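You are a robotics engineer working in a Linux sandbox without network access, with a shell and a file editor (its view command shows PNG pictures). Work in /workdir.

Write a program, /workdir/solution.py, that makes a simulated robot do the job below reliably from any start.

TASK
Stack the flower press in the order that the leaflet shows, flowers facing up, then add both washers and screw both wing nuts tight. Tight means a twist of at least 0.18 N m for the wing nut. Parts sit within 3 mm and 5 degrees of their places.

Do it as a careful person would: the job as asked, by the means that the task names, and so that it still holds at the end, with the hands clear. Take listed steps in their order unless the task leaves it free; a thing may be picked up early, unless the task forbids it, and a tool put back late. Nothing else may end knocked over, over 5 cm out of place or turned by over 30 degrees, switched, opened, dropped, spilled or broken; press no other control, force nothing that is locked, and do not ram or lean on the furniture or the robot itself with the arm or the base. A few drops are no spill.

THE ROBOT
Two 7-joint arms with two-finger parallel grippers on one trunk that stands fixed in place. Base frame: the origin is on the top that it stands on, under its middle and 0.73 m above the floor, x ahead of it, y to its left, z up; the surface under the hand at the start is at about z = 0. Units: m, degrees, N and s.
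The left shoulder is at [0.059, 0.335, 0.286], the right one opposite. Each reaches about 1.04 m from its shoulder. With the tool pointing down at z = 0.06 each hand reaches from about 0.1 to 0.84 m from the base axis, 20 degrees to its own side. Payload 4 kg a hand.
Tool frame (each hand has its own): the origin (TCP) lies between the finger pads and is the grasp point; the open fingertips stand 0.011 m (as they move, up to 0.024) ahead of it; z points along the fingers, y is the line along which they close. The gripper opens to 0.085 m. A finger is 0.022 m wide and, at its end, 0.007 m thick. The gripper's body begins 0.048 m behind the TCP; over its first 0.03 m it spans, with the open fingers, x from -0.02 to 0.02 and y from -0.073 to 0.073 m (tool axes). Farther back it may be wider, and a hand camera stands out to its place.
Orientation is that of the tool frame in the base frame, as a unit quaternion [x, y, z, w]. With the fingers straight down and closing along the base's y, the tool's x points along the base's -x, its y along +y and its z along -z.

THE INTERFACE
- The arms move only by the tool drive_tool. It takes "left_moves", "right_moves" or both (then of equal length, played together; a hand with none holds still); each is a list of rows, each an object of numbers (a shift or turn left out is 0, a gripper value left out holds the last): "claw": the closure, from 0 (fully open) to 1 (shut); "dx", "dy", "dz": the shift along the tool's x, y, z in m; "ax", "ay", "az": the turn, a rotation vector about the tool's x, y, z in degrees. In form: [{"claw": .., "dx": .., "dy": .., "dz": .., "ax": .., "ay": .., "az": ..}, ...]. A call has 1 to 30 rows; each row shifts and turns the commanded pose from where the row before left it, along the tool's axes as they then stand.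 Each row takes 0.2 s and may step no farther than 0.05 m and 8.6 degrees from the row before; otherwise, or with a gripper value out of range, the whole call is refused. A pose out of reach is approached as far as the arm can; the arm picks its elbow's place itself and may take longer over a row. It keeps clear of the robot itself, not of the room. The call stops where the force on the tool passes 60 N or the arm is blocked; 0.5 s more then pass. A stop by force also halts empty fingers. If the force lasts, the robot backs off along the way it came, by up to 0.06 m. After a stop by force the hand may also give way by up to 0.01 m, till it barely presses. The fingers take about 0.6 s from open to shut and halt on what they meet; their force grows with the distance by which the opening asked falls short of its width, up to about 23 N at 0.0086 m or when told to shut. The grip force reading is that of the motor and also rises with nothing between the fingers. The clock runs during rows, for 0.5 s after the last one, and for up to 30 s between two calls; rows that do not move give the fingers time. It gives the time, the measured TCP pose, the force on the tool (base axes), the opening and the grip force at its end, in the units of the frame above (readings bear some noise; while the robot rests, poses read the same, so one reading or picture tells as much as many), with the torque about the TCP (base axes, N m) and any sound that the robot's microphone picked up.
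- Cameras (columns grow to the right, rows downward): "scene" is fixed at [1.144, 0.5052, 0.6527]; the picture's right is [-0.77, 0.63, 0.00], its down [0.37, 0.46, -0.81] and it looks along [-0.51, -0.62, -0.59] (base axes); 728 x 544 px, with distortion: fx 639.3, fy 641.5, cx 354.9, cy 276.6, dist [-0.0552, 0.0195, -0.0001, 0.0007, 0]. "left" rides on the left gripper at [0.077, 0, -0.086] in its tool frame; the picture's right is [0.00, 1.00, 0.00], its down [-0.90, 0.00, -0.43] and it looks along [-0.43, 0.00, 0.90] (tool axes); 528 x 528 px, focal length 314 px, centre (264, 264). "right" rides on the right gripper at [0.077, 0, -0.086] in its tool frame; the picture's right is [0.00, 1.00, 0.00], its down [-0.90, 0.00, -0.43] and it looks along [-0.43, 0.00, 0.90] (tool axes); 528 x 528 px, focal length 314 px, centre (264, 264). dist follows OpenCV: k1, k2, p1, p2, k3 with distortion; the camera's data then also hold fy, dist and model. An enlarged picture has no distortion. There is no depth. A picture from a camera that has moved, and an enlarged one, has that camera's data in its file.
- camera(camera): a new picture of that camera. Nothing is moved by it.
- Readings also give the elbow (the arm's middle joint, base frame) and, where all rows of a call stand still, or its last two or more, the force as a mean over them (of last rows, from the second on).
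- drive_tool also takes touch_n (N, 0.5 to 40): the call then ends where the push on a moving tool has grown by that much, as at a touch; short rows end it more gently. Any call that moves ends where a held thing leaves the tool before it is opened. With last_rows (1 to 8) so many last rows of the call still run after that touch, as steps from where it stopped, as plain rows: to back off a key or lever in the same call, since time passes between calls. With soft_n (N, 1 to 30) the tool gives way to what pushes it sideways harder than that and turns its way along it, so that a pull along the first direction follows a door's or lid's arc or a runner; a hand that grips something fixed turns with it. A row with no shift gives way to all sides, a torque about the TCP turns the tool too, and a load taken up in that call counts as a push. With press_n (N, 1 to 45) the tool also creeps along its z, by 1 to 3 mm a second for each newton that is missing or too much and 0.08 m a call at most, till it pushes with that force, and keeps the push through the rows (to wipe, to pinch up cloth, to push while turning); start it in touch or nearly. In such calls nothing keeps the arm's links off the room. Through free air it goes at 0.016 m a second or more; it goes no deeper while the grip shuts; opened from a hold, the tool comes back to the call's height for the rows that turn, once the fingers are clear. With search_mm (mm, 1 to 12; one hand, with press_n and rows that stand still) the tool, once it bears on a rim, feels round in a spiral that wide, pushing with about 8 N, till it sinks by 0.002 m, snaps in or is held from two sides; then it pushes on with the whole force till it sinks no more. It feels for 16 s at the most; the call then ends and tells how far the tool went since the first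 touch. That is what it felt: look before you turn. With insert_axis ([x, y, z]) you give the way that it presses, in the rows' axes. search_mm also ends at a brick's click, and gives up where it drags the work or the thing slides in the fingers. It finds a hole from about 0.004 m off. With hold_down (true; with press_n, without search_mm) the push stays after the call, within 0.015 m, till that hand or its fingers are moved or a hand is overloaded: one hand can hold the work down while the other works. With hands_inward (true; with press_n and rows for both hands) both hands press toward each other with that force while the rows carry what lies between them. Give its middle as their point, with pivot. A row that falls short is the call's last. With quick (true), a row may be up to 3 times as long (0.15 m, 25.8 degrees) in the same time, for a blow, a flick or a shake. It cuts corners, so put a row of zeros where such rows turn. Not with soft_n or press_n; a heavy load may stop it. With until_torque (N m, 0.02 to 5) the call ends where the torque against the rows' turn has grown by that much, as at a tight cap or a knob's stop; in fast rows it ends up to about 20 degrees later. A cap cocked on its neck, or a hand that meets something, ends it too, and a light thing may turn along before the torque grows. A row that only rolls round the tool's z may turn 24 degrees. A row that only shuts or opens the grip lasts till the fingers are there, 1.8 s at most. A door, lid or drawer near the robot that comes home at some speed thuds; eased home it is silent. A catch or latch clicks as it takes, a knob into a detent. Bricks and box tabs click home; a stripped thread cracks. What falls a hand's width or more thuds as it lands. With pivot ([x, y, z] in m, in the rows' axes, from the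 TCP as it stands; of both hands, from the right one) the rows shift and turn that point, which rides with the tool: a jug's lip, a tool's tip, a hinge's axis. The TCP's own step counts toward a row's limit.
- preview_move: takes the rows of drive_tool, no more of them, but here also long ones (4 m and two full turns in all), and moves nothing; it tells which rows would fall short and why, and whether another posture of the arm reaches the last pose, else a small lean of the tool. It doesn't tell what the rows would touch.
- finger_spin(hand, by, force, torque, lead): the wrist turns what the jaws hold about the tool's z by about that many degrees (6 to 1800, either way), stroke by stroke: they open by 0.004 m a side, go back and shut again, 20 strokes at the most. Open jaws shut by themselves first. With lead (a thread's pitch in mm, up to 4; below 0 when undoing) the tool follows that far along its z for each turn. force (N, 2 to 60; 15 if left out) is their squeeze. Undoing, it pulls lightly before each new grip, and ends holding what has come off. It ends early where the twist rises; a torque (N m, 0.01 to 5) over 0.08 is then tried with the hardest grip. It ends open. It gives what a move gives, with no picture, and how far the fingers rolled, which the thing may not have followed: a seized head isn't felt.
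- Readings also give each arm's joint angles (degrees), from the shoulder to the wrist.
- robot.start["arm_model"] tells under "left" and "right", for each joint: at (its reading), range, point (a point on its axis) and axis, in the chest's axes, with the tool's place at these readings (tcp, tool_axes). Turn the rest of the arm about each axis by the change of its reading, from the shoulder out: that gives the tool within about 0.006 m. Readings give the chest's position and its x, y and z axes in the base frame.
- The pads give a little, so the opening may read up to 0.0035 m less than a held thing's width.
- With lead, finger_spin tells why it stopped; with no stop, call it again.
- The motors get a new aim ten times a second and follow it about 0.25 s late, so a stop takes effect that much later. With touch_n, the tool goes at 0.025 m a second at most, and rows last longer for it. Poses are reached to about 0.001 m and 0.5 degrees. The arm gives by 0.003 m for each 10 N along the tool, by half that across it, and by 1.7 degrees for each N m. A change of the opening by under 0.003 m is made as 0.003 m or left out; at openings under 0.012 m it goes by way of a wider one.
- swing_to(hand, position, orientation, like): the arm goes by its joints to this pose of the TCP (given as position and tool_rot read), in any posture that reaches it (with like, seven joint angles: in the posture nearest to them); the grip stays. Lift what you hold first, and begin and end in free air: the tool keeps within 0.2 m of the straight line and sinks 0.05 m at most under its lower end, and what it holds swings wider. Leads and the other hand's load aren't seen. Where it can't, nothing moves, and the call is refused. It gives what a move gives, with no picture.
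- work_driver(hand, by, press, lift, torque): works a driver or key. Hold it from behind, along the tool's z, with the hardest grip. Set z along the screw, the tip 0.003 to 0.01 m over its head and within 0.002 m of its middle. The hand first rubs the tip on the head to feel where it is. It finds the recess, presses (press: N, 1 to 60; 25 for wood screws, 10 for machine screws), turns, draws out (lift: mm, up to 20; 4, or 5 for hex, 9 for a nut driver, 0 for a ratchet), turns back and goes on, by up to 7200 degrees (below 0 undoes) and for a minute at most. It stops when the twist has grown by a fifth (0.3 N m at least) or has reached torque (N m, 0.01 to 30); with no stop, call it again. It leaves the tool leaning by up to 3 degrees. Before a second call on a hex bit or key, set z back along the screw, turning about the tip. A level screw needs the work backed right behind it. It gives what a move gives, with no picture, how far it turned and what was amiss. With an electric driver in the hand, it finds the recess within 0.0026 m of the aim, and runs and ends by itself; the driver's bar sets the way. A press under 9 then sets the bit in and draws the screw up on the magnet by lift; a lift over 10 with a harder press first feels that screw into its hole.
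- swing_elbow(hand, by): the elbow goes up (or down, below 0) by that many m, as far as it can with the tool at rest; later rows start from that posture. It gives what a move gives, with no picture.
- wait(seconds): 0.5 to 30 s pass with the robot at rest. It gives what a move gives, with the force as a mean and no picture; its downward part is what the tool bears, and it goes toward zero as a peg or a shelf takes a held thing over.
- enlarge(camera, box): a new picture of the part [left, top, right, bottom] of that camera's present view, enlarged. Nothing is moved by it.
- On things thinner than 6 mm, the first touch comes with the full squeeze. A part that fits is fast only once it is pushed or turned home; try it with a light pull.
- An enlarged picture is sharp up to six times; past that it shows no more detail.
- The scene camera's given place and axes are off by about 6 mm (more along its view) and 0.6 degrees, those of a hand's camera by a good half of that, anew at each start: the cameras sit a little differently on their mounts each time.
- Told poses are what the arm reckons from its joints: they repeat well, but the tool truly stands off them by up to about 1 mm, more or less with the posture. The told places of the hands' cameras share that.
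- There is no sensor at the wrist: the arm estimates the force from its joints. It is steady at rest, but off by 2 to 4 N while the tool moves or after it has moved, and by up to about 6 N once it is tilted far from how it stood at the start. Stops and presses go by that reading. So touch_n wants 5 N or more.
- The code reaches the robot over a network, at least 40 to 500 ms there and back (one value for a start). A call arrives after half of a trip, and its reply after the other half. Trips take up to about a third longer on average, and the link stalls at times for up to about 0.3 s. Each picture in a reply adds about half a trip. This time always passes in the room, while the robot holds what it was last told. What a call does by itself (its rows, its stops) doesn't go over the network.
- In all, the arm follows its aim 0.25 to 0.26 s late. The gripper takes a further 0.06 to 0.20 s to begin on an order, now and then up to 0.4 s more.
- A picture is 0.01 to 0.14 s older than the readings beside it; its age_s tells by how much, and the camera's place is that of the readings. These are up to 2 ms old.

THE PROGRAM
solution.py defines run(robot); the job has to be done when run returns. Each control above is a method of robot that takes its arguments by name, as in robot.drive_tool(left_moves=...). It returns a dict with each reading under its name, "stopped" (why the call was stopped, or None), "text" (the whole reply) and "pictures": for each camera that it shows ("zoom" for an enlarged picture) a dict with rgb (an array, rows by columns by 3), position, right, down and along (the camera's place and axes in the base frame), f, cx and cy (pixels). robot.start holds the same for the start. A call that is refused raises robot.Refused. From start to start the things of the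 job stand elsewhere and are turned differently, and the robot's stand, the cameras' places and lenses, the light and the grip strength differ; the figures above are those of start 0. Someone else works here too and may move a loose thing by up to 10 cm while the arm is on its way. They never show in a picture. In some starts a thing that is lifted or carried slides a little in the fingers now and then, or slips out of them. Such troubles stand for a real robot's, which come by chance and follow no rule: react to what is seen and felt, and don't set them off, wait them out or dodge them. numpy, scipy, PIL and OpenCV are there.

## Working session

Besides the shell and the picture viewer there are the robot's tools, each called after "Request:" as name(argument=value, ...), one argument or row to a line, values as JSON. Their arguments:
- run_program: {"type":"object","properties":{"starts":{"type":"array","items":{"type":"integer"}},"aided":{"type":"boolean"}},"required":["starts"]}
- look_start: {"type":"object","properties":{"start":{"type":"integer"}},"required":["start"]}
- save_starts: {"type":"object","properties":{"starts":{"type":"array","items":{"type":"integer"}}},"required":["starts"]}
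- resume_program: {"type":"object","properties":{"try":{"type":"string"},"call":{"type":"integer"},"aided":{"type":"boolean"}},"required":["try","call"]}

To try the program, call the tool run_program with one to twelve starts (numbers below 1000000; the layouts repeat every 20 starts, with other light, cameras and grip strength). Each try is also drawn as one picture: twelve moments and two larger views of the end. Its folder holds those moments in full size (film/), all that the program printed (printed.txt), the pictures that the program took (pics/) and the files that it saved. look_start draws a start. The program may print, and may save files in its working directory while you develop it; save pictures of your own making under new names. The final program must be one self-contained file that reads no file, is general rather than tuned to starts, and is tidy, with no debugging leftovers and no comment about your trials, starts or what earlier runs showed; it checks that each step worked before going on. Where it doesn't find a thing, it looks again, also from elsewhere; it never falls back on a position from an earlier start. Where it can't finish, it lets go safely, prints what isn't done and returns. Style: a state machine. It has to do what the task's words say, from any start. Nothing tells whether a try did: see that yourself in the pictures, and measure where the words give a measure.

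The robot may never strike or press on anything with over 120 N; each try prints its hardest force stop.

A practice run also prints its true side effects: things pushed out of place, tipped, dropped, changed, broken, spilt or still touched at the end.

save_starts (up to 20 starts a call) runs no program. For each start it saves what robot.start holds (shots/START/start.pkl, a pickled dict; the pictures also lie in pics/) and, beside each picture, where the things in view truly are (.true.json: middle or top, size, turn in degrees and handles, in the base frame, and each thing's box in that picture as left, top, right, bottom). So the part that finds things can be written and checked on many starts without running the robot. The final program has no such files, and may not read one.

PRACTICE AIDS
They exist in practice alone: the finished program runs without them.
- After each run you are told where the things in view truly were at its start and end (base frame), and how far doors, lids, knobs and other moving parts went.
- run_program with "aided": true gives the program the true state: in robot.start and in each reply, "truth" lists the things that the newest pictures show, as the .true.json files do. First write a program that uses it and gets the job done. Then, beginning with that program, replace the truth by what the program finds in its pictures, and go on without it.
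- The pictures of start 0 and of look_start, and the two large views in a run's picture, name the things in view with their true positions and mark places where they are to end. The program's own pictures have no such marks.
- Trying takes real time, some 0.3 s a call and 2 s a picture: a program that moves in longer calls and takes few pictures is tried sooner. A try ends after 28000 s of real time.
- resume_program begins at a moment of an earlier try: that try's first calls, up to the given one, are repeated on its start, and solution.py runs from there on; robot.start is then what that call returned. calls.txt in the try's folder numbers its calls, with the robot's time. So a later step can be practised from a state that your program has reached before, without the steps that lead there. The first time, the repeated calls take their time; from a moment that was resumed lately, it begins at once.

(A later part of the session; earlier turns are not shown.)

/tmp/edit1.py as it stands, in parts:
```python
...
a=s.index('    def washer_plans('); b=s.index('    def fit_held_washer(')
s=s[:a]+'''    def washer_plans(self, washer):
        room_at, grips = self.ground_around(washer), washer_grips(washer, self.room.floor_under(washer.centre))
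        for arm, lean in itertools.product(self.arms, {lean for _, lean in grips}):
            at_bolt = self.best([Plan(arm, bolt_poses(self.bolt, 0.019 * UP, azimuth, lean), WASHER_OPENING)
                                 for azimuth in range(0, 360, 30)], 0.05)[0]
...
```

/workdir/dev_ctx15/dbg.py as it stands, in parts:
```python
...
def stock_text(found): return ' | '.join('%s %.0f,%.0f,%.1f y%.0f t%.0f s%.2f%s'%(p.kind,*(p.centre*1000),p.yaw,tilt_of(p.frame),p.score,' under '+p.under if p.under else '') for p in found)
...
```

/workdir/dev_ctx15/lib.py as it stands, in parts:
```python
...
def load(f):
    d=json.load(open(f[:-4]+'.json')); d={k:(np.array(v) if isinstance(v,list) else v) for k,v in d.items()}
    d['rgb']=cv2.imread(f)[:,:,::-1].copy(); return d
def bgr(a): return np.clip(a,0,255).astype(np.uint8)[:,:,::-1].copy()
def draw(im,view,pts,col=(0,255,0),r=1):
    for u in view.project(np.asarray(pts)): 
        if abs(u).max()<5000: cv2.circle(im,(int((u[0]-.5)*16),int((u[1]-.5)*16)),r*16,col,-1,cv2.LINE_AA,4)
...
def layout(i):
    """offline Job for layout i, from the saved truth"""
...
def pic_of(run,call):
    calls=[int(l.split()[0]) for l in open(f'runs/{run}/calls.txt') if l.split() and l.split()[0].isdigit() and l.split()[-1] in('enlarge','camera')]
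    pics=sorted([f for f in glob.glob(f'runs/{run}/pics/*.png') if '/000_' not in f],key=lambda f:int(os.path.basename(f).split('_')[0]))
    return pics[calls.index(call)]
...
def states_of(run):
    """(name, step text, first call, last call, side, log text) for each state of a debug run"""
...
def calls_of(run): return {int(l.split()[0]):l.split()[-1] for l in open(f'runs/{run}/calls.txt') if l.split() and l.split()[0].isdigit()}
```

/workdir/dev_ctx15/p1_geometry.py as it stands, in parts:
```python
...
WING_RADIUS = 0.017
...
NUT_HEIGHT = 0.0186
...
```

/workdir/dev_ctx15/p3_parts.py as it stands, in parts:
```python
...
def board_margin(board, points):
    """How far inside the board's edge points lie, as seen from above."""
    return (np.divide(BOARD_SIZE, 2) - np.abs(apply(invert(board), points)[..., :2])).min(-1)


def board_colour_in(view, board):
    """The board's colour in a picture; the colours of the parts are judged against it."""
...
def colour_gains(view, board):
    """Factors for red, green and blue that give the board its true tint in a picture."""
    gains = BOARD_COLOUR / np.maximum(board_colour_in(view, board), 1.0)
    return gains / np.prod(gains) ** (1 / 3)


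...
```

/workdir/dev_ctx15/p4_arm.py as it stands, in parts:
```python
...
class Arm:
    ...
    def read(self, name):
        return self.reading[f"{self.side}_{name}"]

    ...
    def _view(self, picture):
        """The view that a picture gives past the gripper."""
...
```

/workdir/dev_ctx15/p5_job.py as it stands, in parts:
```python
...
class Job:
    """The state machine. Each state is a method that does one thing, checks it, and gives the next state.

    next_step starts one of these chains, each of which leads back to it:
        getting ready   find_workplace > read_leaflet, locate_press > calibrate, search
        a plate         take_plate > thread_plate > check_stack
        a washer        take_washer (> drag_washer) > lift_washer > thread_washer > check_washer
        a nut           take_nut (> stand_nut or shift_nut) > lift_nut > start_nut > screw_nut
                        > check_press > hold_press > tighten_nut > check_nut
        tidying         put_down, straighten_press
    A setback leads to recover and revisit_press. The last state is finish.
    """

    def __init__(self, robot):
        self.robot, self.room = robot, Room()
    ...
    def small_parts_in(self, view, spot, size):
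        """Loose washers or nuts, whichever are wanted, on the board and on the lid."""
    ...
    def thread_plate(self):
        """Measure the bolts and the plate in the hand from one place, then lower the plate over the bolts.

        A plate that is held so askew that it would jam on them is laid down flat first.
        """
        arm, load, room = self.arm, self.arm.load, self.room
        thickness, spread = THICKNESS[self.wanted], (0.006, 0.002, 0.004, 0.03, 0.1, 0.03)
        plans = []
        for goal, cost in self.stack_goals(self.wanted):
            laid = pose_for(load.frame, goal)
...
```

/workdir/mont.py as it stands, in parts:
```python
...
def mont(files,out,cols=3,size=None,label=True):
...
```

View /workdir/v/a1.png

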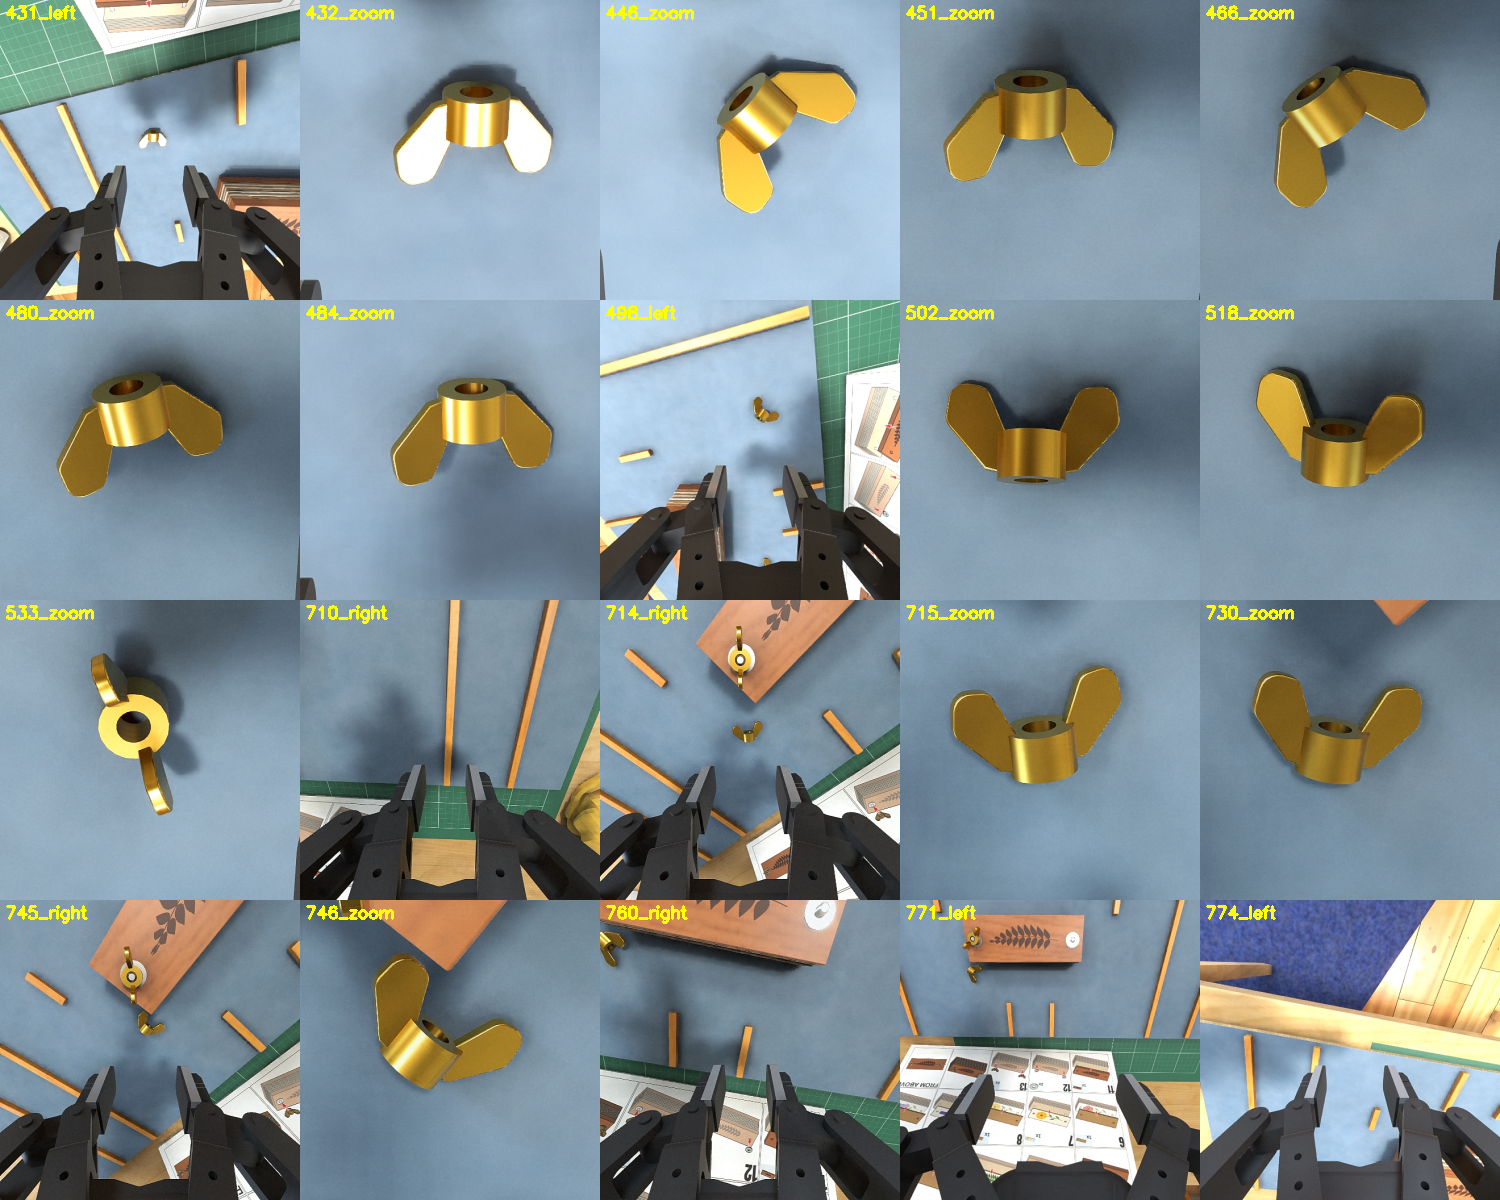

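```bash
cd /workdir && sed -n '/^def find_washers/,$p' dev/p3_parts.py; for d in runs/05[01]_*; do echo -n "$(basename $d) stand:$(grep -c '> stand_nut' $d/printed.txt) take:$(grep -c '> take_nut' $d/printed.txt) felt:$(grep -c 'felt ' $d/printed.txt); "; done
```

```text
def find_washers(view, frame, size):
    """What looks like a washer in a region of a frame's xy plane."""
    patch, score, _ = outline_scores(view, WASHER_OUTLINE, frame, size, 0.0007)
    return [Part("washer", level_frame(patch.points[peak], 0.0), float(score[peak]))
            for peak in best_peaks(score, 0.5, 0.015 / patch.pitch, 4)]


def fit_washer(view, frame, spread):
    return fit_outline([view], WASHER_OUTLINE, frame, (*spread, 1e-4), (0.003, 0.0015, 0.0007))


def measure_washer(views, guess, floor):
    """The frame of the loose washer near a guess, and its support, from close pictures, the newest first.

    It lies flat on a rail or on the floor, or it leans; which way it leans takes two pictures to tell.
    """
    def rated(frame, support):
        supports = [support] + [fit_washer(older, frame, (0.002, 0.002, 0.002, 0.005, 0.005))[1] for older in views[1:]]
        return np.mean(supports) - min(tilt_of(frame) / 100, 0.04 + abs(tilt_of(frame) - 30) / 1000), frame, support

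    view = views[0]
    middle, _ = seek(view, WASHER_OUTLINE, guess, 0.006, 0.00015)
    flat, support = fit_washer(view, level_frame(middle, 0.0), (0.004, 0.004, 0.008, 0.03, 0.03))
    for z in (RAIL_Z, floor):
        flat = view.settle(flat, z + WASHER_THICKNESS, 0.003)
    fits = [rated(flat, support)]
    for yaw in range(0, 360, 45) if fits[0][0] < 0.8 or tilt_of(flat) > 4 else ():
        leaning = level_frame(middle, yaw) @ nudge([0, 0, 0, 0, 0.5, 0])
        fits.append(rated(*fit_washer(view, leaning, (0.004, 0.004, 0.004, 0.2, 0.15))))
    return max(fits, key=lambda fit: fit[0])[1:]


def find_held_washer(view, in_hand):
    """The frame of a washer that may have slid or tipped between the fingers, and its support."""
    known = view.tool @ in_hand
    place, _ = seek(view, WASHER_OUTLINE, known[:3, 3], 0.006, 0.00015)
    guesses = known, rigid(known[:3, :3], place)
    fits = [fit_washer(view, guess, (0.003, 0.001, 0.003, 0.05, 0.15)) for guess in guesses]
    return max(fits, key=lambda fit: fit[1])


# ---------------------------------------------------------------- wing nuts

def brassiness(rgb):
    red, green, blue = np.moveaxis(log_colour(rgb), -1, 0)
    return np.minimum(2 * green - red - blue, red - blue)


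def gleam(rgb):
    """High on brass, also where it glares white."""
    return np.maximum(brassiness(rgb), (rgb[..., :2].min(-1) - 195) / 50)


def nut_bodies():
    """Corners of the hub and the two wings. The nut's z is its axis, from the hub's foot up; x runs along the wings."""
    hub = np.vstack([ring(HUB_RADIUS, 32, z)[0] for z in (0.0, HUB_HEIGHT)])
    wings = [np.array([(side * x, y, z) for x, z in WING_OUTLINE for y in (-0.0014, 0.0014)]) for side in (1, -1)]
    return [hub, *wings]


def nut_outline(frame, eye):
    """A wing nut's silhouette in its own frame, as seen from the eye."""
    eye = apply(invert(frame), eye)
    across = np.linalg.svd(eye[None])[2][1:].T

    def flat(points):
        return ((points - eye) @ across / ((points - eye) @ -unit(eye))[..., None] * 1000).astype(np.float32)

    bodies = nut_bodies()
    hulls = [body[cv2.convexHull(flat(body), returnPoints=False)[:, 0]] for body in bodies]
    samples = []
    for hull in hulls:
        others = [flat(other) for other in hulls if other is not hull]
        for a, b in zip(hull, np.roll(hull, -1, axis=0)):
            normal = unit(np.cross(b - a, a - eye))
            normal *= np.sign(normal @ (a - hull.mean(0)))
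            count = int(np.ceil(np.linalg.norm(np.cross(b - a, unit(eye))) / 0.0012))
            for point in a + np.outer((np.arange(count) + 0.5) / count, b - a):
                outside = flat(point + 0.0003 * normal).tolist()
                if all(cv2.pointPolygonTest(other, outside, False) < 0 for other in others):
                    samples.append((point, normal, unit(b - a)))
    return tuple(np.array(samples).transpose(1, 0, 2))


def fit_nut(view, frame, spread, feature=brassiness):
    support = 0.0
    for reach in (0.003, 0.0015, 0.0008):
        frame, support = fit_outline([view], nut_outline(frame, view.frame[:3, 3]), frame, spread, [reach], feature)
    return frame, support


def nut_middle(nut):
    return apply(nut, HUB_HEIGHT * UP)


# A loose nut stands on its hub, lies on its side, or leans on its hub and wings.
NUT_STANDING = np.eye(4)
NUT_LYING = rigid([[0, 0, 1], [1, 0, 0], [0, 1, 0]], (-HUB_HEIGHT, 0, HUB_RADIUS))
NUT_ON_WINGS = translated(nudge([0, 0, 0, 0, np.radians(29), 0]) @ NUT_LYING, 0.0013 * UP)
NUT_RESTS = (NUT_STANDING, NUT_LYING, NUT_ON_WINGS)
# Brightly lit wood can pass for faint brass, but not for clear brass.
FAINT_BRASS, CLEAR_BRASS = 0.25, 0.41


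def brass_in(patch, least=FAINT_BRASS):
    return (np.clip((brassiness(patch.rgb) - least) / 0.25, 0, 1) * patch.seen).astype(np.float32)


def match_nut(view, place, rest, pitch):
    """The best (overlap, frame) of a nut that rests in a given way near a place, by brass and its glare."""
    half = int(0.04 / pitch)
    patch = Patch(view, level_frame(place, 0.0), (0.12, 0.12), pitch)
    brass, eye, matches = brass_in(patch), view.frame[:3, 3] - place, []
    glare = np.float32((patch.rgb[..., :2].min(-1) > 225) | (patch.rgb.min(-1) > 195)) * patch.seen * (1 - brass)
    for yaw in range(0, 180 if rest is NUT_STANDING else 360, 8):
        nut = level_frame(0 * UP, yaw) @ rest
        shape = np.zeros((2 * half + 1, 2 * half + 1), np.float32)
        for body in nut_bodies():
            corners = (cast_flat(apply(nut, body), eye) / pitch + half) * 16
            cv2.fillConvexPoly(shape, cv2.convexHull(corners.astype(np.int32)), 1.0, shift=4)
        around = cv2.dilate(shape, np.ones((17, 17)))
        common, covered = (cv2.filter2D(brass, -1, kernel) for kernel in (shape, around))
        shining = np.minimum(cv2.filter2D(glare, -1, shape), 3.5 * common)
        overlap = (common + shining) / (shape.sum() + covered - common) * (np.hypot(patch.x, patch.y) < 0.02)
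        best = np.unravel_index(overlap.argmax(), overlap.shape)
        matches.append((float(overlap[best]), translated(nut, patch.points[best])))
    return max(matches, key=lambda match: match[0])


def find_nuts(view, frame, size, least_brass):
    """What looks like a wing nut on a region of a frame's xy plane; the rails run along its y."""
    pitch = 0.0008
    patch = Patch(view, frame, size, pitch)
    brass = brass_in(patch, least_brass)
    strip = np.ones((int(0.055 / pitch), 1))
    rails = cv2.morphologyEx(cv2.dilate(brass_in(patch), np.ones((5, 5))), cv2.MORPH_OPEN, strip)
    blobs = best_peaks(cv2.GaussianBlur(np.maximum(brass - rails, 0), (0, 0), 0.008 / pitch), 0.018, 0.03 / pitch, 6)
    nuts = []
    for peak in blobs:
        matches = [match_nut(view, patch.points[peak], rest, pitch) for rest in NUT_RESTS]
        overlap, nut = max(matches, key=lambda match: match[0])
        if overlap > 0.3 and all(gap(nut_middle(nut), other.centre) > 0.012 for other in nuts):
            nuts.append(Part("nut", nut, overlap))
    return nuts


def measure_nut(view, place):
    """The frame of the loose nut that rests near a place, from a close picture, and its support."""
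    fits = []
    for rest in NUT_RESTS:
        overlap, nut = match_nut(view, place, rest, 0.0006)
        if rest is NUT_STANDING:
            guesses, spread = [nut], (0.003, 0.003, 0.001, 0.02, 0.02, 0.15)
        else:
            guesses = [nut @ level_frame(0 * UP, roll) for roll in (0, 18, -18)]
            spread = (0.003, 0.001, 0.003, 0.05, 0.15, 0.1)
        for guess in guesses:
            frame, support = fit_nut(view, guess, spread, gleam)
            frame = view.settle(frame, nut[2, 3], 0.004 if rest is NUT_STANDING else 0.0)
            fits.append((support + 0.5 * overlap - abs(tilt_of(frame) - tilt_of(rest)) / 100, frame, support))
    return max(fits, key=lambda fit: fit[0])[1:]


def find_held_nut(view, in_hand):
    """The frame of a nut that may have slid or tipped between the fingers, and its support.

    Its silhouette tells little of its tilt, so the rims of the hub's top face count as well.
    """
    middle, top_face = translated(np.eye(4), HUB_HEIGHT / 2 * UP), ring_outline(HUB_RADIUS, HUB_BORE)
    slides = [(0, 0, 0), (0.003, 0, 0), (-0.003, 0, 0), (0, 0, -0.003)]
    turns = [(0, 0.25, 0), (0, -0.25, 0), (0, 0, 0.15), (0, 0, -0.15)]
    guesses = [nudge([*slide, 0, 0, 0]) for slide in slides]
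    guesses += [middle @ nudge([0, 0, 0, *turn]) @ invert(middle) for turn in turns]
    fits = [fit_nut(view, view.tool @ in_hand @ guess, (0.002, 0.001, 0.002, 0.02, 0.1, 0.1)) for guess in guesses]
    return max(fits, key=lambda fit: fit[1] + 0.5 * seek(view, top_face, nut_middle(fit[0]), 0.0001, 0.00015)[1])


def find_nut_on_bolt(view, top, seat):
    """The frame of the nut that sits on a bolt, or None. The bolt's top, seen in its bore, tells how high it sits."""
    fits = []
    for z in np.linspace(seat, BOLT_TOP_Z - 0.002, 3):
        overlap, nut = match_nut(view, at_height(top, z), NUT_STANDING, 0.0006)
        for place in (nut[:3, 3], at_height(top, z)) if overlap > 0.3 else ():
            frame, support = fit_nut(view, rigid(nut[:3, :3], place), (0.0015, 0.0015, 0.003, 0.01, 0.01, 0.15))
            fits.append((support - 10 * gap(frame[:3, 3], top), frame))
    merit, frame = max(fits, key=lambda fit: fit[0], default=(0.0, None))
    if merit < 0.5 or frame[2, 3] < seat - 0.006:
        return None
    flat, score = seek(view, ring_outline(BOLT_FLAT_RADIUS), at_height(frame[:3, 3], BOLT_TOP_Z), 0.002, 0.0001)
    sight = nut_middle(frame) - view.frame[:3, 3]
    if score > 0.55 and gap(sight, 0 * UP) > 0.02:
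        frame = translated(frame, sight * ((flat - nut_middle(frame))[:2] @ sight[:2]) / (sight[:2] @ sight[:2]))
    return frame


050_start1001 stand:2 take:6 felt:1; 050_start1010 stand:6 take:9 felt:0; 050_start1012 stand:4 take:7 felt:0; 050_start1014 stand:3 take:7 felt:4; 050_start1019 stand:2 take:5 felt:0; 050_start1020 stand:1 take:5 felt:0; 050_start1022 stand:4 take:6 felt:1; 050_start1033 stand:3 take:15 felt:0; 051_start1043 stand:1 take:4 felt:0; 051_start1044 stand:3 take:5 felt:0; 051_start1045 stand:2 take:5 felt:0; 051_start1046 stand:2 take:6 felt:0; 051_start1047 stand:2 take:6 felt:1; 051_start1048 stand:2 take:5 felt:1; 051_start1049 stand:4 take:8 felt:0; 051_start1051 stand:1 take:5 felt:0; 051_start1055 stand:2 take:5 felt:0; 051_start1057 stand:2 take:4 felt:0; 051_start1058 stand:2 take:6 felt:0; 
```

```bash
cd /workdir && cat >> dev/lib.py <<'E'
def offline_job(run,gain_calls):
    """a Job for a run that left no dump: layout from the truth, colour gains from its own pictures"""
    job=layout(int(run.split('start')[1])%20); job.loose=[]
    for n in gain_calls:
        f=pic_of(run,n); a=job.arms['right' in f]
        a.gains=a.gains*colour_gains(a._view(load(f)),job.room.board)
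    return job
def view_of(job,run,n,opening=0.085,side=None):
    f=pic_of(run,n); a=job.arms['right' in f if side is None else side=='right']
    a.reading=dict(a.reading); a.reading[f'{a.side}_gripper_width']=opening
    return a._view(load(f))
E
cat > /tmp/a.py <<'E'
exec(open('dev/lib.py').read())
run='052_start2001'; C=calls_of(run)
job=offline_job(run,[n for n in range(7,42) if C[n]=='camera' and 'scene' not in pic_of(run,n)])
print([a.gains for a in job.arms])
job.room.stack_top=0.0635; job.done=13; job.room.post_radius, job.room.post_top = WING_RADIUS, job.seat + NUT_HEIGHT
ims=[]
for n,sb,spot in ((371,2,(0.546,0.057)),(380,2,(0.39,0.21)),(709,2,(0.5,-0.05)),(709,3,(0.5,-0.05)),(728,3,(0.494,0.325)),(759,3,(0.62,0.186))):
    job.setbacks=sb; v=view_of(job,run,n)
    found=job.small_parts_in(v,np.array([*spot,0.01]),0.5)
    print(n,sb,board_colour_in(v,job.room.board),stock_text(found),[round(board_margin(job.room.board,p.centre),3) for p in found])
    im=bgr(v.rgb)
    for p in found: draw(im,v,[p.centre],(0,0,255),4)
    ims.append(im)
mont(ims,'v/a1.png',3)
E
python3 /tmp/a.py
```

```text
[array([1.0107, 1.005 , 0.9845]), array([1.0114, 0.9976, 0.9911])]
371 2 [149.5259 174.807  194.6631] nut 428,96,14.7 y106 t90 s0.63 | nut 573,-114,14.7 y122 t90 s0.76 [np.float64(0.11), np.float64(0.059)]
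380 2 [156.4726 183.2203 204.2289] nut 427,101,17.0 y80 t0 s0.49 [np.float64(0.112)]
709 2 [121.898  145.6082 162.8434] nut 455,87,15.2 y10 t119 s0.55 [np.float64(0.122)]
709 3 [121.898  145.6082 162.8434] nut 455,87,15.2 y10 t119 s0.55 | nut 255,-131,15.2 y-62 t119 s0.49 [np.float64(0.122), np.float64(-0.174)]
728 3 [166.507  196.8289 220.0866] nut 488,380,15.2 y-142 t119 s0.79 | nut 415,460,14.7 y-110 t90 s0.84 | nut 698,197,14.7 y50 t90 s0.76 | nut 448,417,15.2 y154 t119 s0.82 | nut 531,333,15.2 y106 t119 s0.82 | nut 301,353,15.2 y-86 t119 s0.89 [np.float64(-0.025), np.float64(-0.033), np.float64(-0.04), np.float64(-0.024), np.float64(-0.022), np.float64(-0.006)]
759 3 [131.2055 156.5536 176.9377] nut 551,303,15.2 y-174 t119 s0.82 | nut 488,364,17.0 y8 t0 s0.83 | nut 671,184,15.2 y98 t119 s0.81 | nut 534,326,14.7 y10 t90 s0.81 | nut 636,220,15.2 y178 t119 s0.80 [np.float64(-0.014), np.float64(-0.014), np.float64(-0.012), np.float64(-0.018), np.float64(-0.013)]
```

View /workdir/v/a1.png

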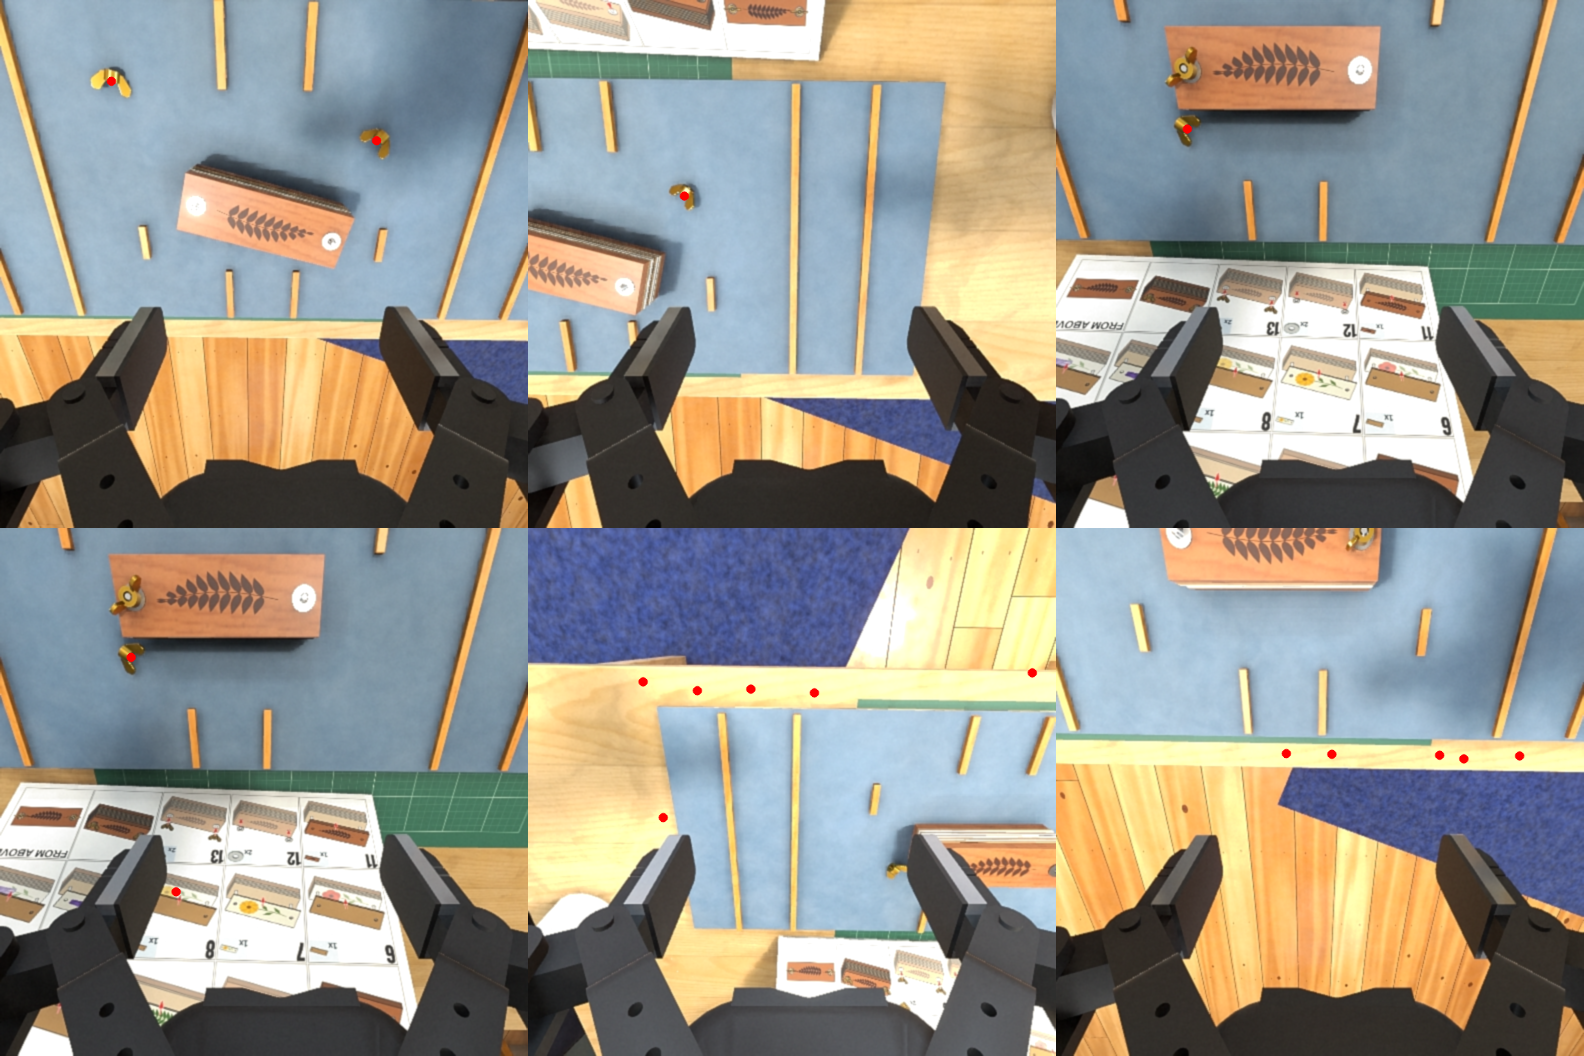

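```bash
cd /workdir && sed -n 1,60p dev/p1_geometry.py; sed -n '/^def find_bolt/,/^def find_washers/p' dev/p3_parts.py; cat > /tmp/a.py <<'E'
exec(open('dev/lib.py').read())
for d in sorted(glob.glob('runs/05[01]_*')):
    run=d.split('/')[1]
    for name,head,n0,n1,side,txt in states_of(run):
        if name=='thread_washer':
            L=[l.strip() for l in txt.split('\n')]
            g=lambda k:' '.join(l[len(k):].split('stopped')[0]+('STOP' if 'stopped' in l else '') for l in L if l.startswith(k))
            print(run[-4:],n0,re.sub(r'\s+',' ',g('in hand')[:22]+'|'+g('entered')+'|'+('FELT' if g('felt') else '')+g('over the bolt')+g('Setback')))
E
python3 /tmp/a.py
```

```text
"""Assemble a flower press with a two-armed robot.

The leaflet gives the order of the sheets. Each sheet, the lid and the washers are
threaded onto the two bolts of the base; each wing nut is stood up, set on its bolt
and turned until it is tight. The file holds, in this order: geometry, vision, the
arms, and the state machine that does the job.
"""
import copy
import itertools
from collections import Counter
from dataclasses import dataclass
from functools import partial

import cv2
import numpy as np
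from scipy.optimize import least_squares
from scipy.spatial.transform import Rotation

# The kit; lengths are in metres.
PLATE_SIZE = (0.160, 0.055)
HOLE_X = 0.066
HOLE_RADIUS = 0.0038
FLOWERS = ("fern", "poppy", "marigold", "lavender")
KIT = (*FLOWERS, *5 * ["spacer"], "lid")
THICKNESS = {"base": 0.014, "lid": 0.012, "spacer": 0.004, **dict.fromkeys(FLOWERS, 0.0025)}
BOARD_SIZE = (0.76, 0.33)
BOARD_COLOUR = (110, 128, 142)
BOARD_Z = 0.008
RAIL_Z = 0.015
BOLT_TOP_Z = 0.074
BOLT_RADIUS = 0.003
BOLT_FLAT_RADIUS = 0.002
BOLT_CHAMFER = 0.0012
WASHER_RADIUS = 0.009
WASHER_BORE = 0.0033
WASHER_THICKNESS = 0.0016
HUB_RADIUS = 0.0067
HUB_BORE = 0.0034
HUB_HEIGHT = 0.009
WING_RADIUS = 0.017
WING_TIP = 0.012
NUT_HEIGHT = 0.0186
THREAD_PITCH = 0.001
WING_OUTLINE = 0.001 * np.array([(6.7, 1.5), (9.2, 2.2), (16.5, 10.5), (16.9, 12.0), (16.2, 16.0),
                                 (14.9, 17.9), (13.0, 18.6), (9.7, 18.0), (8.6, 16.8), (5.2, 9.0)])
LEAFLET_SIZE = (0.420, 0.3035)
LEAFLET_SLOPE = np.radians(60.0)
LEAFLET_CELL = (0.0803, 0.088)
LEAFLET_TOP_ROW = 0.0765

UP = np.array([0.0, 0.0, 1.0])


class Setback(Exception):
    """A step did not work out; the state machine decides how to go on."""


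# ---------------------------------------------------------------- geometry

def unit(v):
def find_bolt(view, guess, radius, scales=(1.0,)):
    """The middle of a bolt's top near a guess, or None. It may look larger or smaller by the scales."""
    guess = at_height(guess, BOLT_TOP_Z)
    points, *directions = bolt_outline(view.frame[:3, 3] - guess)
    place, score = max((seek(view, (scale * points, *directions), guess, radius, 0.00012) for scale in scales),
                       key=lambda found: found[1])
    return place if score > 0.48 else None


def bolt_top(press, end):
    return at_height(apply(press, (end * HOLE_X, 0, 0)), BOLT_TOP_Z)


def press_between(tops):
    """Frame of the press, on the board, from its two bolt tops."""
    return level_frame(at_height((tops[0] + tops[1]) / 2, BOARD_Z), bearing(tops[0] - tops[1]))


def fit_mount(sightings, press):
    """Where a hand's camera really sits, from sightings (view, end, pixel) of the bolt tops.

    Gives the correction to its told place, the frame of the press and the worst miss left.
    """
    spread = np.array(3 * [0.0035] + 3 * [np.radians(0.35)])

    def press_at(numbers):
        return press @ level_frame((numbers[6] / 1000, numbers[7] / 1000, 0.0), numbers[8])

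    def misses(numbers):
        errors = []
        for view, end, pixel in sightings:
            view.mount, top = nudge(numbers[:6] * spread), bolt_top(press_at(numbers), end)
            errors += list((view.project(top) - pixel) / view.pixels_per_metre(top))
        return np.array(errors)

    numbers = least_squares(lambda n: np.concatenate([misses(n) / 0.0003, n[:6]]), np.zeros(9)).x
    return nudge(numbers[:6] * spread), press_at(numbers), np.abs(misses(numbers)).max()


WASHER_OUTLINE = ring_outline(WASHER_RADIUS, WASHER_BORE)


def find_washers(view, frame, size):
1001 321  [0.4 1. 1.6] [ 0.3 -| l p [503. 99.5 93.6] [50.1 -1.1] err [0. 0. 0.] F [1.0, 2.9, 1.1] w 0.0176 STOP|FELT
1001 353  [ 0.6 -0.4 1.7] [ 0.| r p [591. 3.6 89.6] [50. 9.2] err [ 0.5 -0.2 0.5] F [2.9, 0.3, 1.2] w 0.0176|
1010 309  [-0. -0. -0.4] [ 0.| l p [478.8 41.6 88.6] [50.2 -0.4] err [-0. -0.7 0. ] F [-2.9, 1.0, 0.2] w 0.0176|
1010 335  [1.6 0.4 0.9] [ 0.6 -| l p [534.2 -78.2 89.6] [30. 9.5] err [-0.6 -0.4 0.1] F [-0.9, 1.3, -0.2] w 0.0167|
1012 308  [1. 0. 0.9] [-0.2 -| r p [428.5 98.1 88.2] [50.2 -0.6] err [ 0.4 0.5 -0.1] F [0.9, -0.3, -0.1] w 0.0175|
1012 334  [0.4 0.2 0.6] [ 0. -| l p [522.9 5.6 89.2] [49.9 -0.8] err [-0.5 0.3 0.3] F [0.9, 1.5, 0.7] w 0.0179|
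1014 306  [0.1 1.4 1.1] [ 0.1 -| r p [430.4 24.9 89.6] [50. 9.2] err [ 0.5 -0.1 0. ] F [1.3, -0.4, 0.7] w 0.0176|: the washer did not go over the bolt.
1014 316  [ 0.1 -0.1 -0.2] [0.3| r p [430. 33.2 89.7] [-70.3 11.1] err [0. 0. 0.] F [0.2, -1.2, 1.0] w 0.0176 STOP|FELT: the washer did not go over the bolt.
1014 328  [ 0.9 -0. 1.2] [ 0.| r p [431.4 34.8 92.9] [-69.7 11.4] err [0. 0. 0.] F [0.0, -1.0, 0.4] w 0.0164 STOP|FELT: the washer did not go over the bolt.
1014 341  [-0.3 0. -0.6] [-0.| r p [428.3 26.3 89.4] [79.1 8.5] err [0. 0. 0.] F [0.0, -0.7, 2.0] w 0.0164 STOP|FELT
1014 369  [ 0.3 -0.5 0.8] [ 0.| r p [537.7 -49.6 92.6] [49.8 -0.7] err [0. 0. 0.] F [0.4, -0.4, 0.7] w 0.0176 STOP|FELT
1019 285  [ 0.6 -0.4 0.5] [ 0.| l p [359.9 27.1 88.2] [-140. -0.2] err [-1. -0.1 -0.5] F [-0.3, 0.4, 1.1] w 0.0175|
1019 308  [ 0.3 -0.2 0.9] [ 0.| r p [453.5 -65.4 88.3] [49.8 -0.6] err [ 0.2 -1.1 0.1] F [-2.1, 0.2, 1.9] w 0.0175|
1020 292  [0.5 0.6 1.6] [ 0.1 -| r p [ 635.5 -104.6 88.3] [10. -1.1] err [-0.2 0.1 -0.4] F [0.8, 1.9, -0.2] w 0.0177|
1020 318  [0.5 0.2 0.9] [-0.2 -| r p [ 613.3 -236.7 88.9] [9.9 9.2] err [-0.4 -0.4 -0.2] F [1.7, 1.8, 1.6] w 0.0177|
1022 316  [0.1 0.1 0.3] [ 0.1 -| r p [ 479.9 -159.4 88. ] [10. -0.] err [-0. 0. -0.6] F [0.2, 0.4, -1.8] w 0.0177|
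1022 339  [ 1.9 -0.5 1.8] [ 0.| l p [ 348.8 -193.7 93.5] [10.1 4.9] err [0. 0. 0.] F [0.5, -2.1, 1.2] w 0.0177 STOP|FELT
1033 298  [1.8 0.4 1.4] [ 0.6 | l p [397.2 -4.3 89.1] [-140.1 3.9] err [-0.2 -0.5 -0.3] F [-0.6, -0.1, 1.1] w 0.0175|
1033 322  [ 0.6 -0.6 1.2] [ 0.| r p [489. -99. 88.7] [50.1 -1.2] err [-0.2 -0.6 -0.2] F [-0.2, -1.5, -0.6] w 0.0175|: the washer did not go over the bolt.
1033 332  [-2.1 0.1 -2.5] [-0.| r p [ 489.3 -100.2 88.5] [-69.9 -1.3] err [-0. -0.6 0.2] F [-0.5, -2.3, -0.4] w 0.0175|
1043 304  [0.3 0.4 1.4] [ 0.3 -| r p [624.6 -83.7 87.9] [-0. -1.1] err [-0.5 0.3 -0.4] F [-2.8, -2.9, -0.5] w 0.018| 0.544 70.289 0.817
1043 326  [ 0.3 -0.1 1.3] [ 0.| r p [ 619.4 -217. 89. ] [10.1 8.8] err [-0.6 -0.4 0.2] F [-1.2, -1.3, -0.7] w 0.0176| 0.275 71.372 0.95
1044 309  [ 0.7 -0. 0.4] [-0.| r p [423.2 62.1 88.6] [50.6 0.4] err [ 0.3 -0. -0. ] F [-0.3, 0.2, 0.4] w 0.0175| 0.431 70.504 0.833
1044 335  [0.4 0.4 0. ] [ 0.4 -| r p [510.6 -37.4 89. ] [49.5 0.3] err [-0.1 -0.5 0.2] F [0.1, -0.2, 0.0] w 0.0175| 0.631 70.814 0.683
1045 298  [ 0.3 -0.3 0.4] [ 0.| l p [417.7 -30.9 88. ] [50.1 -0.5] err [ 0.3 0.1 -0.8] F [1.0, -1.1, 1.4] w 0.0177| 0.372 70.005 0.65
1045 320  [ 0.3 -0.2 0.5] [ 0.| l p [549.4 -36.9 87.8] [50.1 -0.2] err [ 0.3 -0.8 -0.3] F [-0.5, 0.5, 1.2] w 0.0177| 0.465 69.539 0.7
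1046 319  [ 0.5 -0.2 0.4] [ 0.| l p [392.7 63.2 88.1] [50.1 -0.7] err [-0.6 -0. -0.4] F [-0.3, -1.3, 1.9] w 0.0165| 1.064 69.204 0.839
1046 343  [0.5 0.5 0. ] [ 0.2 -| l p [486. -29.5 88.1] [49.9 -0.1] err [-0. -0. -0.1] F [-0.8, -1.1, 1.3] w 0.0176| 0.412 69.213 0.633
1047 293  [0.4 0.3 0.1] [ 0.2 | l p [422.1 -28.4 93.6] [50.1 0.3] err [0. 0. 0.] F [0.0, 0.8, -1.1] w 0.0175 STOP|FELT 0.476 68.658 0.672
1047 317 ||: the bolt is not in sight.
1047 319 ||: the bolt is not in sight.
1047 321 ||: the bolt is not in sight.
1047 347  [1.2 0.5 1.1] [ 0.4 -| l p [556.7 -49.1 88.1] [34.9 -0.1] err [-0.2 0.4 0.1] F [-0.5, 2.3, -0.5] w 0.0175| 0.852 70.064 0.638
1048 310  [-0.4 0.5 -0.1] [-0.| l p [468.5 55.6 88.8] [50.3 -0.1] err [-0.3 0.7 0.7] F [-0.3, 0.0, 1.0] w 0.0176| 0.542 69.968 0.65
1048 333  [-0.1 -0. 1.6] [ 0.| r p [573. -24.2 89.1] [49.7 8.9] err [-0. -0.3 1. ] F [0.6, -0.2, -0.5] w 0.0176|FELT 0.666 71.747 0.746
1049 299  [-0.3 -0.7 0.5] [ 0.| l p [460.2 73.6 88. ] [39.2 0.1] err [-0.1 0.3 -0.3] F [-0.2, 0.6, 1.3] w 0.0177| 0.588 69.068 0.85
1049 324  [-0.2 -0.5 1.4] [ 0.| l p [584.3 24.7 88.7] [50.1 -0.1] err [ 0.3 -0. 0.5] F [-1.1, 1.1, -0.1] w 0.0177| 1.076 70.585 0.65
1051 313  [-0. -0.6 0.9] [ 0.| r p [429.1 26.5 89.6] [50.1 9.3] err [-0.2 0.3 -0.1] F [0.1, 1.0, -1.7] w 0.0177| 0.248 71.117 0.814
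1051 337  [ 0.2 -0.2 1. ] [ 0.| r p [524.2 -64.2 87.8] [50.4 1.1] err [ 0.2 -0.7 -0.2] F [0.2, 0.2, -0.5] w 0.0165| 0.604 69.79 0.737
1055 327  [ 0.8 -0. 0.7] [ 0.| l p [463.1 135.1 88.3] [-114.8 -0.8] err [-0. 0.1 0.6] F [-0.4, -0.7, 1.4] w 0.0178| 0.484 69.87 0.833
1055 352  [ 0.4 -0.7 0.6] [ 0.| l p [557.1 40.7 88.5] [-140.1 0.5] err [ 0.5 -0. -0.1] F [1.5, -3.6, 0.7] w 0.0163| 0.504 69.81 0.857
1057 304  [ 0.3 -0.1 0.8] [ 0.| l p [433.9 86.2 88.4] [50.1 -0. ] err [0.2 0.1 0.3] F [0.7, 1.5, 0.9] w 0.0176| 0.132 70.015 0.867
1057 328  [0.7 0.1 1.5] [ 0.4 -| l p [485.7 -36.6 89.3] [49.9 8.7] err [ 0.2 0.5 -0. ] F [0.8, 0.4, -0.1] w 0.0176| 1.181 71.146 0.783
1058 472  [0.9 0.7 0.2] [-1. | l p [ 465.6 -107.6 89.2] [-140.1 5.4] err [-0.4 0.3 -0.1] F [0.1, 0.5, 0.9] w 0.0176| 0.651 70.601 0.85
1058 494  [ 0.8 -0. 0.6] [-0.| l p [550.6 -16.5 89. ] [-140.5 -10.1] err [ 0.1 1.2 -0.8] F [-0.3, 0.7, 1.3] w 0.0176| 0.46 70.314 0.867
```

```bash
cd /workdir && ls -t dev | head -60 | tr '\n' ' '; ls runs | tr '\n' ' ' | cut -c1-2500; cat res.sh res2.sh; for r in 050_start1010 050_start1012 051_start1049 050_start1022; do echo $r; grep -E "^     nut \[|wedged|> shift|> lift_nut|> stand" runs/$r/printed.txt | cut -c1-130; done
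```

```text
lib.py p3_parts.py dbg.py p5_job.py p4_arm.py p1_geometry.py _emb.py e9.py p2_vision.py cheap.py ed.py e8.py e7.py e5.py e6.py e4.py e3.py e2.py geo.py e1.py base.py 002_start0 003_start0 005_start0 006_start0 006_start1 007_start1 008_start1 009_start1 009_start10 009_start8 010_start1 011_start1 012_start1 013_start1 014_start1 015_start1 016_start1 017_start1 018_start1 019_start1 020_start1 021_start1 022_start1 023_start6 024_start6 025_start2 025_start6 026_start2 027_start2 028_start106 029_start116 029_start118 030_start116 031_start116 032_start116 033_start116 034_start116 035_start116 036_start123 036_start127 036_start131 036_start137 037_start127 038_start127 039_start135 045_start135 046_start0 047_start135 048_start1016 049_start144 049_start145 049_start148 049_start149 050_start1001 050_start1010 050_start1012 050_start1014 050_start1019 050_start1020 050_start1022 050_start1033 051_start1043 051_start1044 051_start1045 051_start1046 051_start1047 051_start1048 051_start1049 051_start1051 051_start1055 051_start1057 051_start1058 052_start2000 052_start2001 052_start2002 052_start2003 052_start2010 052_start2012 052_start2014 052_start2016 052_start2017 052_start2018 052_start2019 052_start2033 
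#!/bin/bash
# res.sh runs/X/jobN.pkl [state] : build a solution that resumes from that pickle
cd /workdir; ./emb.sh $1 >/dev/null; N=$(basename $1 .pkl); N=${N#job}
cat > /tmp/x.py <<P
def run(robot):
    job=restore(Counted(robot,$N),'emb.pkl'); job.run(job.${2:-next_step})
P
./build.sh dev/dbg.py dev/_emb.py /tmp/x.py; echo call $N
#!/bin/bash
# res2.sh runs/X/jobN.pkl CALL state [python code] : resume at any call from an earlier pickle
cd /workdir; ./emb.sh $1 >/dev/null
cat > /tmp/x.py <<P
def run(robot):
    job=restore(Counted(robot,$2),'emb.pkl')
    for a in job.arms:
        a.reading=robot.start; a.aim=a.frame; a.parked=a.pose[2]>0.35
    job.arm=min(job.arms,key=lambda a:a.pose[2])
    $4
    job.run(job.$3)
P
./build.sh dev/dbg.py dev/_emb.py /tmp/x.py; echo call $2
050_start1010
     nut [0.29  0.021 0.014] 84.677 89.352 -0.314 0.942
> stand_nut ('nut', 1) t 494.6 n 357 cpu 68
     wedged r p [285.1  22.6  40.6] [-4.9  0.1] err [0.4 1.5 3.5] F [1.5, 2.1, 3.8] w 0.0128  
     nut [0.257 0.036 0.013] -117.334 120.919 -0.011 0.951
> stand_nut ('nut', 1) t 516.8 n 372 cpu 73
     wedged r p [261.6  33.3  37.2] [-27.7   0.3] err [-0.2 -0.1  0.1] F [0.2, 1.4, -2.2] w 0.0337  
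     nut [0.254 0.037 0.014] -118.37 119.759 -0.013 1.0
> stand_nut ('nut', 1) t 533.2 n 385 cpu 76
     wedged r p [258.7  34.   37.3] [-28.7  -0.1] err [-0.5 -0.3  0.3] F [0.4, 1.3, -2.0] w 0.0337  
     nut [0.253 0.037 0.013] -118.861 119.9 -0.013 1.0
> stand_nut ('nut', 1) t 551.0 n 399 cpu 80
     wedged r p [258.2  34.2  36.5] [-29.7  -0.1] err [-0.2  0.4 -0.3] F [0.4, 1.6, -1.4] w 0.0337  
     nut [0.256 0.038 0.013] -114.701 90.871 0.297 0.981
> stand_nut ('nut', 1) t 568.0 n 412 cpu 84
     wedged r p [260.7  35.9  36.9] [-24.2  -0. ] err [-0.2  0.2 -0.1] F [0.3, -0.4, -2.3] w 0.0029  
     nut [0.276 0.029 0.017] 155.931 0.337 -0.006 0.914
> lift_nut ('nut', 1) t 588.0 n 427 cpu 87
     nut [ 0.427 -0.064  0.013] -164.995 90.627 0.3 0.935
> stand_nut ('nut', -1) t 911.1 n 596 cpu 122
     wedged l p [429.2 -68.1  37.7] [-74.6   0.1] err [0.6 0.4 0.5] F [-0.4, 1.7, 2.4] w 0.0128  
     nut [ 0.431 -0.083  0.017] 95.316 0.773 -0.005 0.796
> lift_nut ('nut', -1) t 927.7 n 609 cpu 125
050_start1012
     nut [0.315 0.089 0.013] -141.621 89.789 -0.287 0.936
> stand_nut ('nut', 1) t 505.9 n 357 cpu 69
     wedged r p [315.6  87.3  39.2] [128.4   0.5] err [-0.2 -0.2 -0.4] F [1.0, -0.9, -0.2] w 0.0  
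     nut [0.299 0.104 0.013] -94.023 120.603 -0.015 0.896
> stand_nut ('nut', 1) t 525.1 n 370 cpu 73
     wedged r p [304.9 103.6  37.6] [175.5  -0.1] err [ 0.6 -0.2 -0.3] F [-0.3, 0.1, -2.0] w 0.0334  
     nut [0.302 0.102 0.013] -94.068 89.106 -0.301 0.962
> stand_nut ('nut', 1) t 542.4 n 383 cpu 77
     wedged r p [306.4 101.4  37.4] [176.4   0.2] err [-0.3 -0.1  0.1] F [1.1, -1.3, -0.3] w 0.0027  
     nut [0.327 0.101 0.017] 178.58 1.148 0.015 0.888
> lift_nut ('nut', 1) t 560.0 n 396 cpu 81
     nut [ 0.442 -0.016  0.013] 87.96 89.055 0.298 0.863
> shift_nut ('nut', -1) t 830.8 n 543 cpu 106
     nut [0.354 0.053 0.014] 73.765 90.354 0.276 0.962
> stand_nut ('nut', -1) t 852.7 n 558 cpu 109
     wedged r p [349.3  55.4  37.8] [-16.2   0.3] err [-0.2 -0.1  0.2] F [-0.9, -1.3, 0.7] w 0.0129  
     nut [0.338 0.06  0.017] 139.741 1.161 -0.013 0.957
> lift_nut ('nut', -1) t 870.6 n 571 cpu 111
051_start1049
     nut [0.44  0.177 0.012] 106.183 90.851 0.304 0.951
> stand_nut ('nut', 1) t 498.2 n 347 cpu 54
     wedged l p [435.4 175.   36.4] [-163.7    0. ] err [ 0.4  0.1 -0.2] F [-0.3, 2.1, -0.2] w 0.0027  
     nut [0.413 0.168 0.017] 16.068 1.151 -0.004 0.895
     nut [0.412 0.168 0.017] 15.787 1.019 -0.005 0.942
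> lift_nut ('nut', 1) t 533.2 n 365 cpu 59
     nut [0.414 0.17  0.017] 14.829 0.363 0.002 0.934
> lift_nut ('nut', 1) t 572.0 n 386 cpu 65
     nut [ 0.518 -0.066  0.013] 132.836 125.717 0.091 0.907
> stand_nut ('nut', -1) t 860.0 n 546 cpu 85
     wedged r p [513.2 -69.6  38.3] [46.8  0.2] err [-1.   1.   1.6] F [-0.4, -0.8, 4.9] w 0.0153  
     nut [ 0.522 -0.063  0.009] 105.752 87.418 0.317 0.86
> stand_nut ('nut', -1) t 880.2 n 559 cpu 88
     wedged r p [517.3 -64.3  38.5] [14.9  0.1] err [-0.2  0.2  1.2] F [1.9, 1.4, 3.0] w 0.0129  
     nut [ 0.533 -0.062  0.01 ] 96.198 87.95 0.312 0.886
> stand_nut ('nut', -1) t 900.3 n 573 cpu 92
     wedged r p [527.  -61.8  37.1] [ 6.  -0.2] err [-0.8  0.   0.1] F [2.2, 0.1, -0.7] w 0.0129  
     nut [ 0.52  -0.062  0.017] 164.034 1.279 -0.012 0.96
> lift_nut ('nut', -1) t 921.2 n 586 cpu 96
050_start1022
     nut [ 0.47  -0.002  0.012] 45.015 91.645 0.304 0.902
> stand_nut ('nut', 1) t 475.5 n 361 cpu 70
     wedged l p [468.6   1.6  40.1] [-44.7   0. ] err [-0.1  0.  -0.3] F [1.5, -1.0, 1.4] w 0.0  
     nut [ 0.485 -0.025  0.012] -7.469 120.461 -0.007 0.99
> stand_nut ('nut', 1) t 495.4 n 376 cpu 73
     wedged l p [486.3 -19.7  37.1] [-97.9   0. ] err [-0.4 -0.4  0.2] F [1.5, -2.0, 0.5] w 0.0336  
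     nut [ 0.488 -0.022  0.012] -8.522 87.401 -0.343 0.933
> stand_nut ('nut', 1) t 514.2 n 391 cpu 77
     wedged l p [488.6 -16.5  37.5] [-97.3  -0. ] err [-0.2  0.   0.6] F [1.4, -0.1, 1.7] w 0.0129  
     nut [ 0.489 -0.004  0.017] 104.809 0.868 -0.011 0.926
> lift_nut ('nut', 1) t 534.5 n 405 cpu 81
     nut [ 0.478 -0.253  0.013] -24.695 90.745 0.296 0.926
> stand_nut ('nut', -1) t 824.9 n 558 cpu 113
     wedged r p [ 480.3 -248.2   37.1] [65.8 -0.1] err [ 0.1  0.7 -0. ] F [0.4, -0.1, -0.9] w 0.0027  
     nut [ 0.489 -0.228  0.017] 66.678 0.674 0.007 0.942
> lift_nut ('nut', -1) t 841.1 n 571 cpu 116
```

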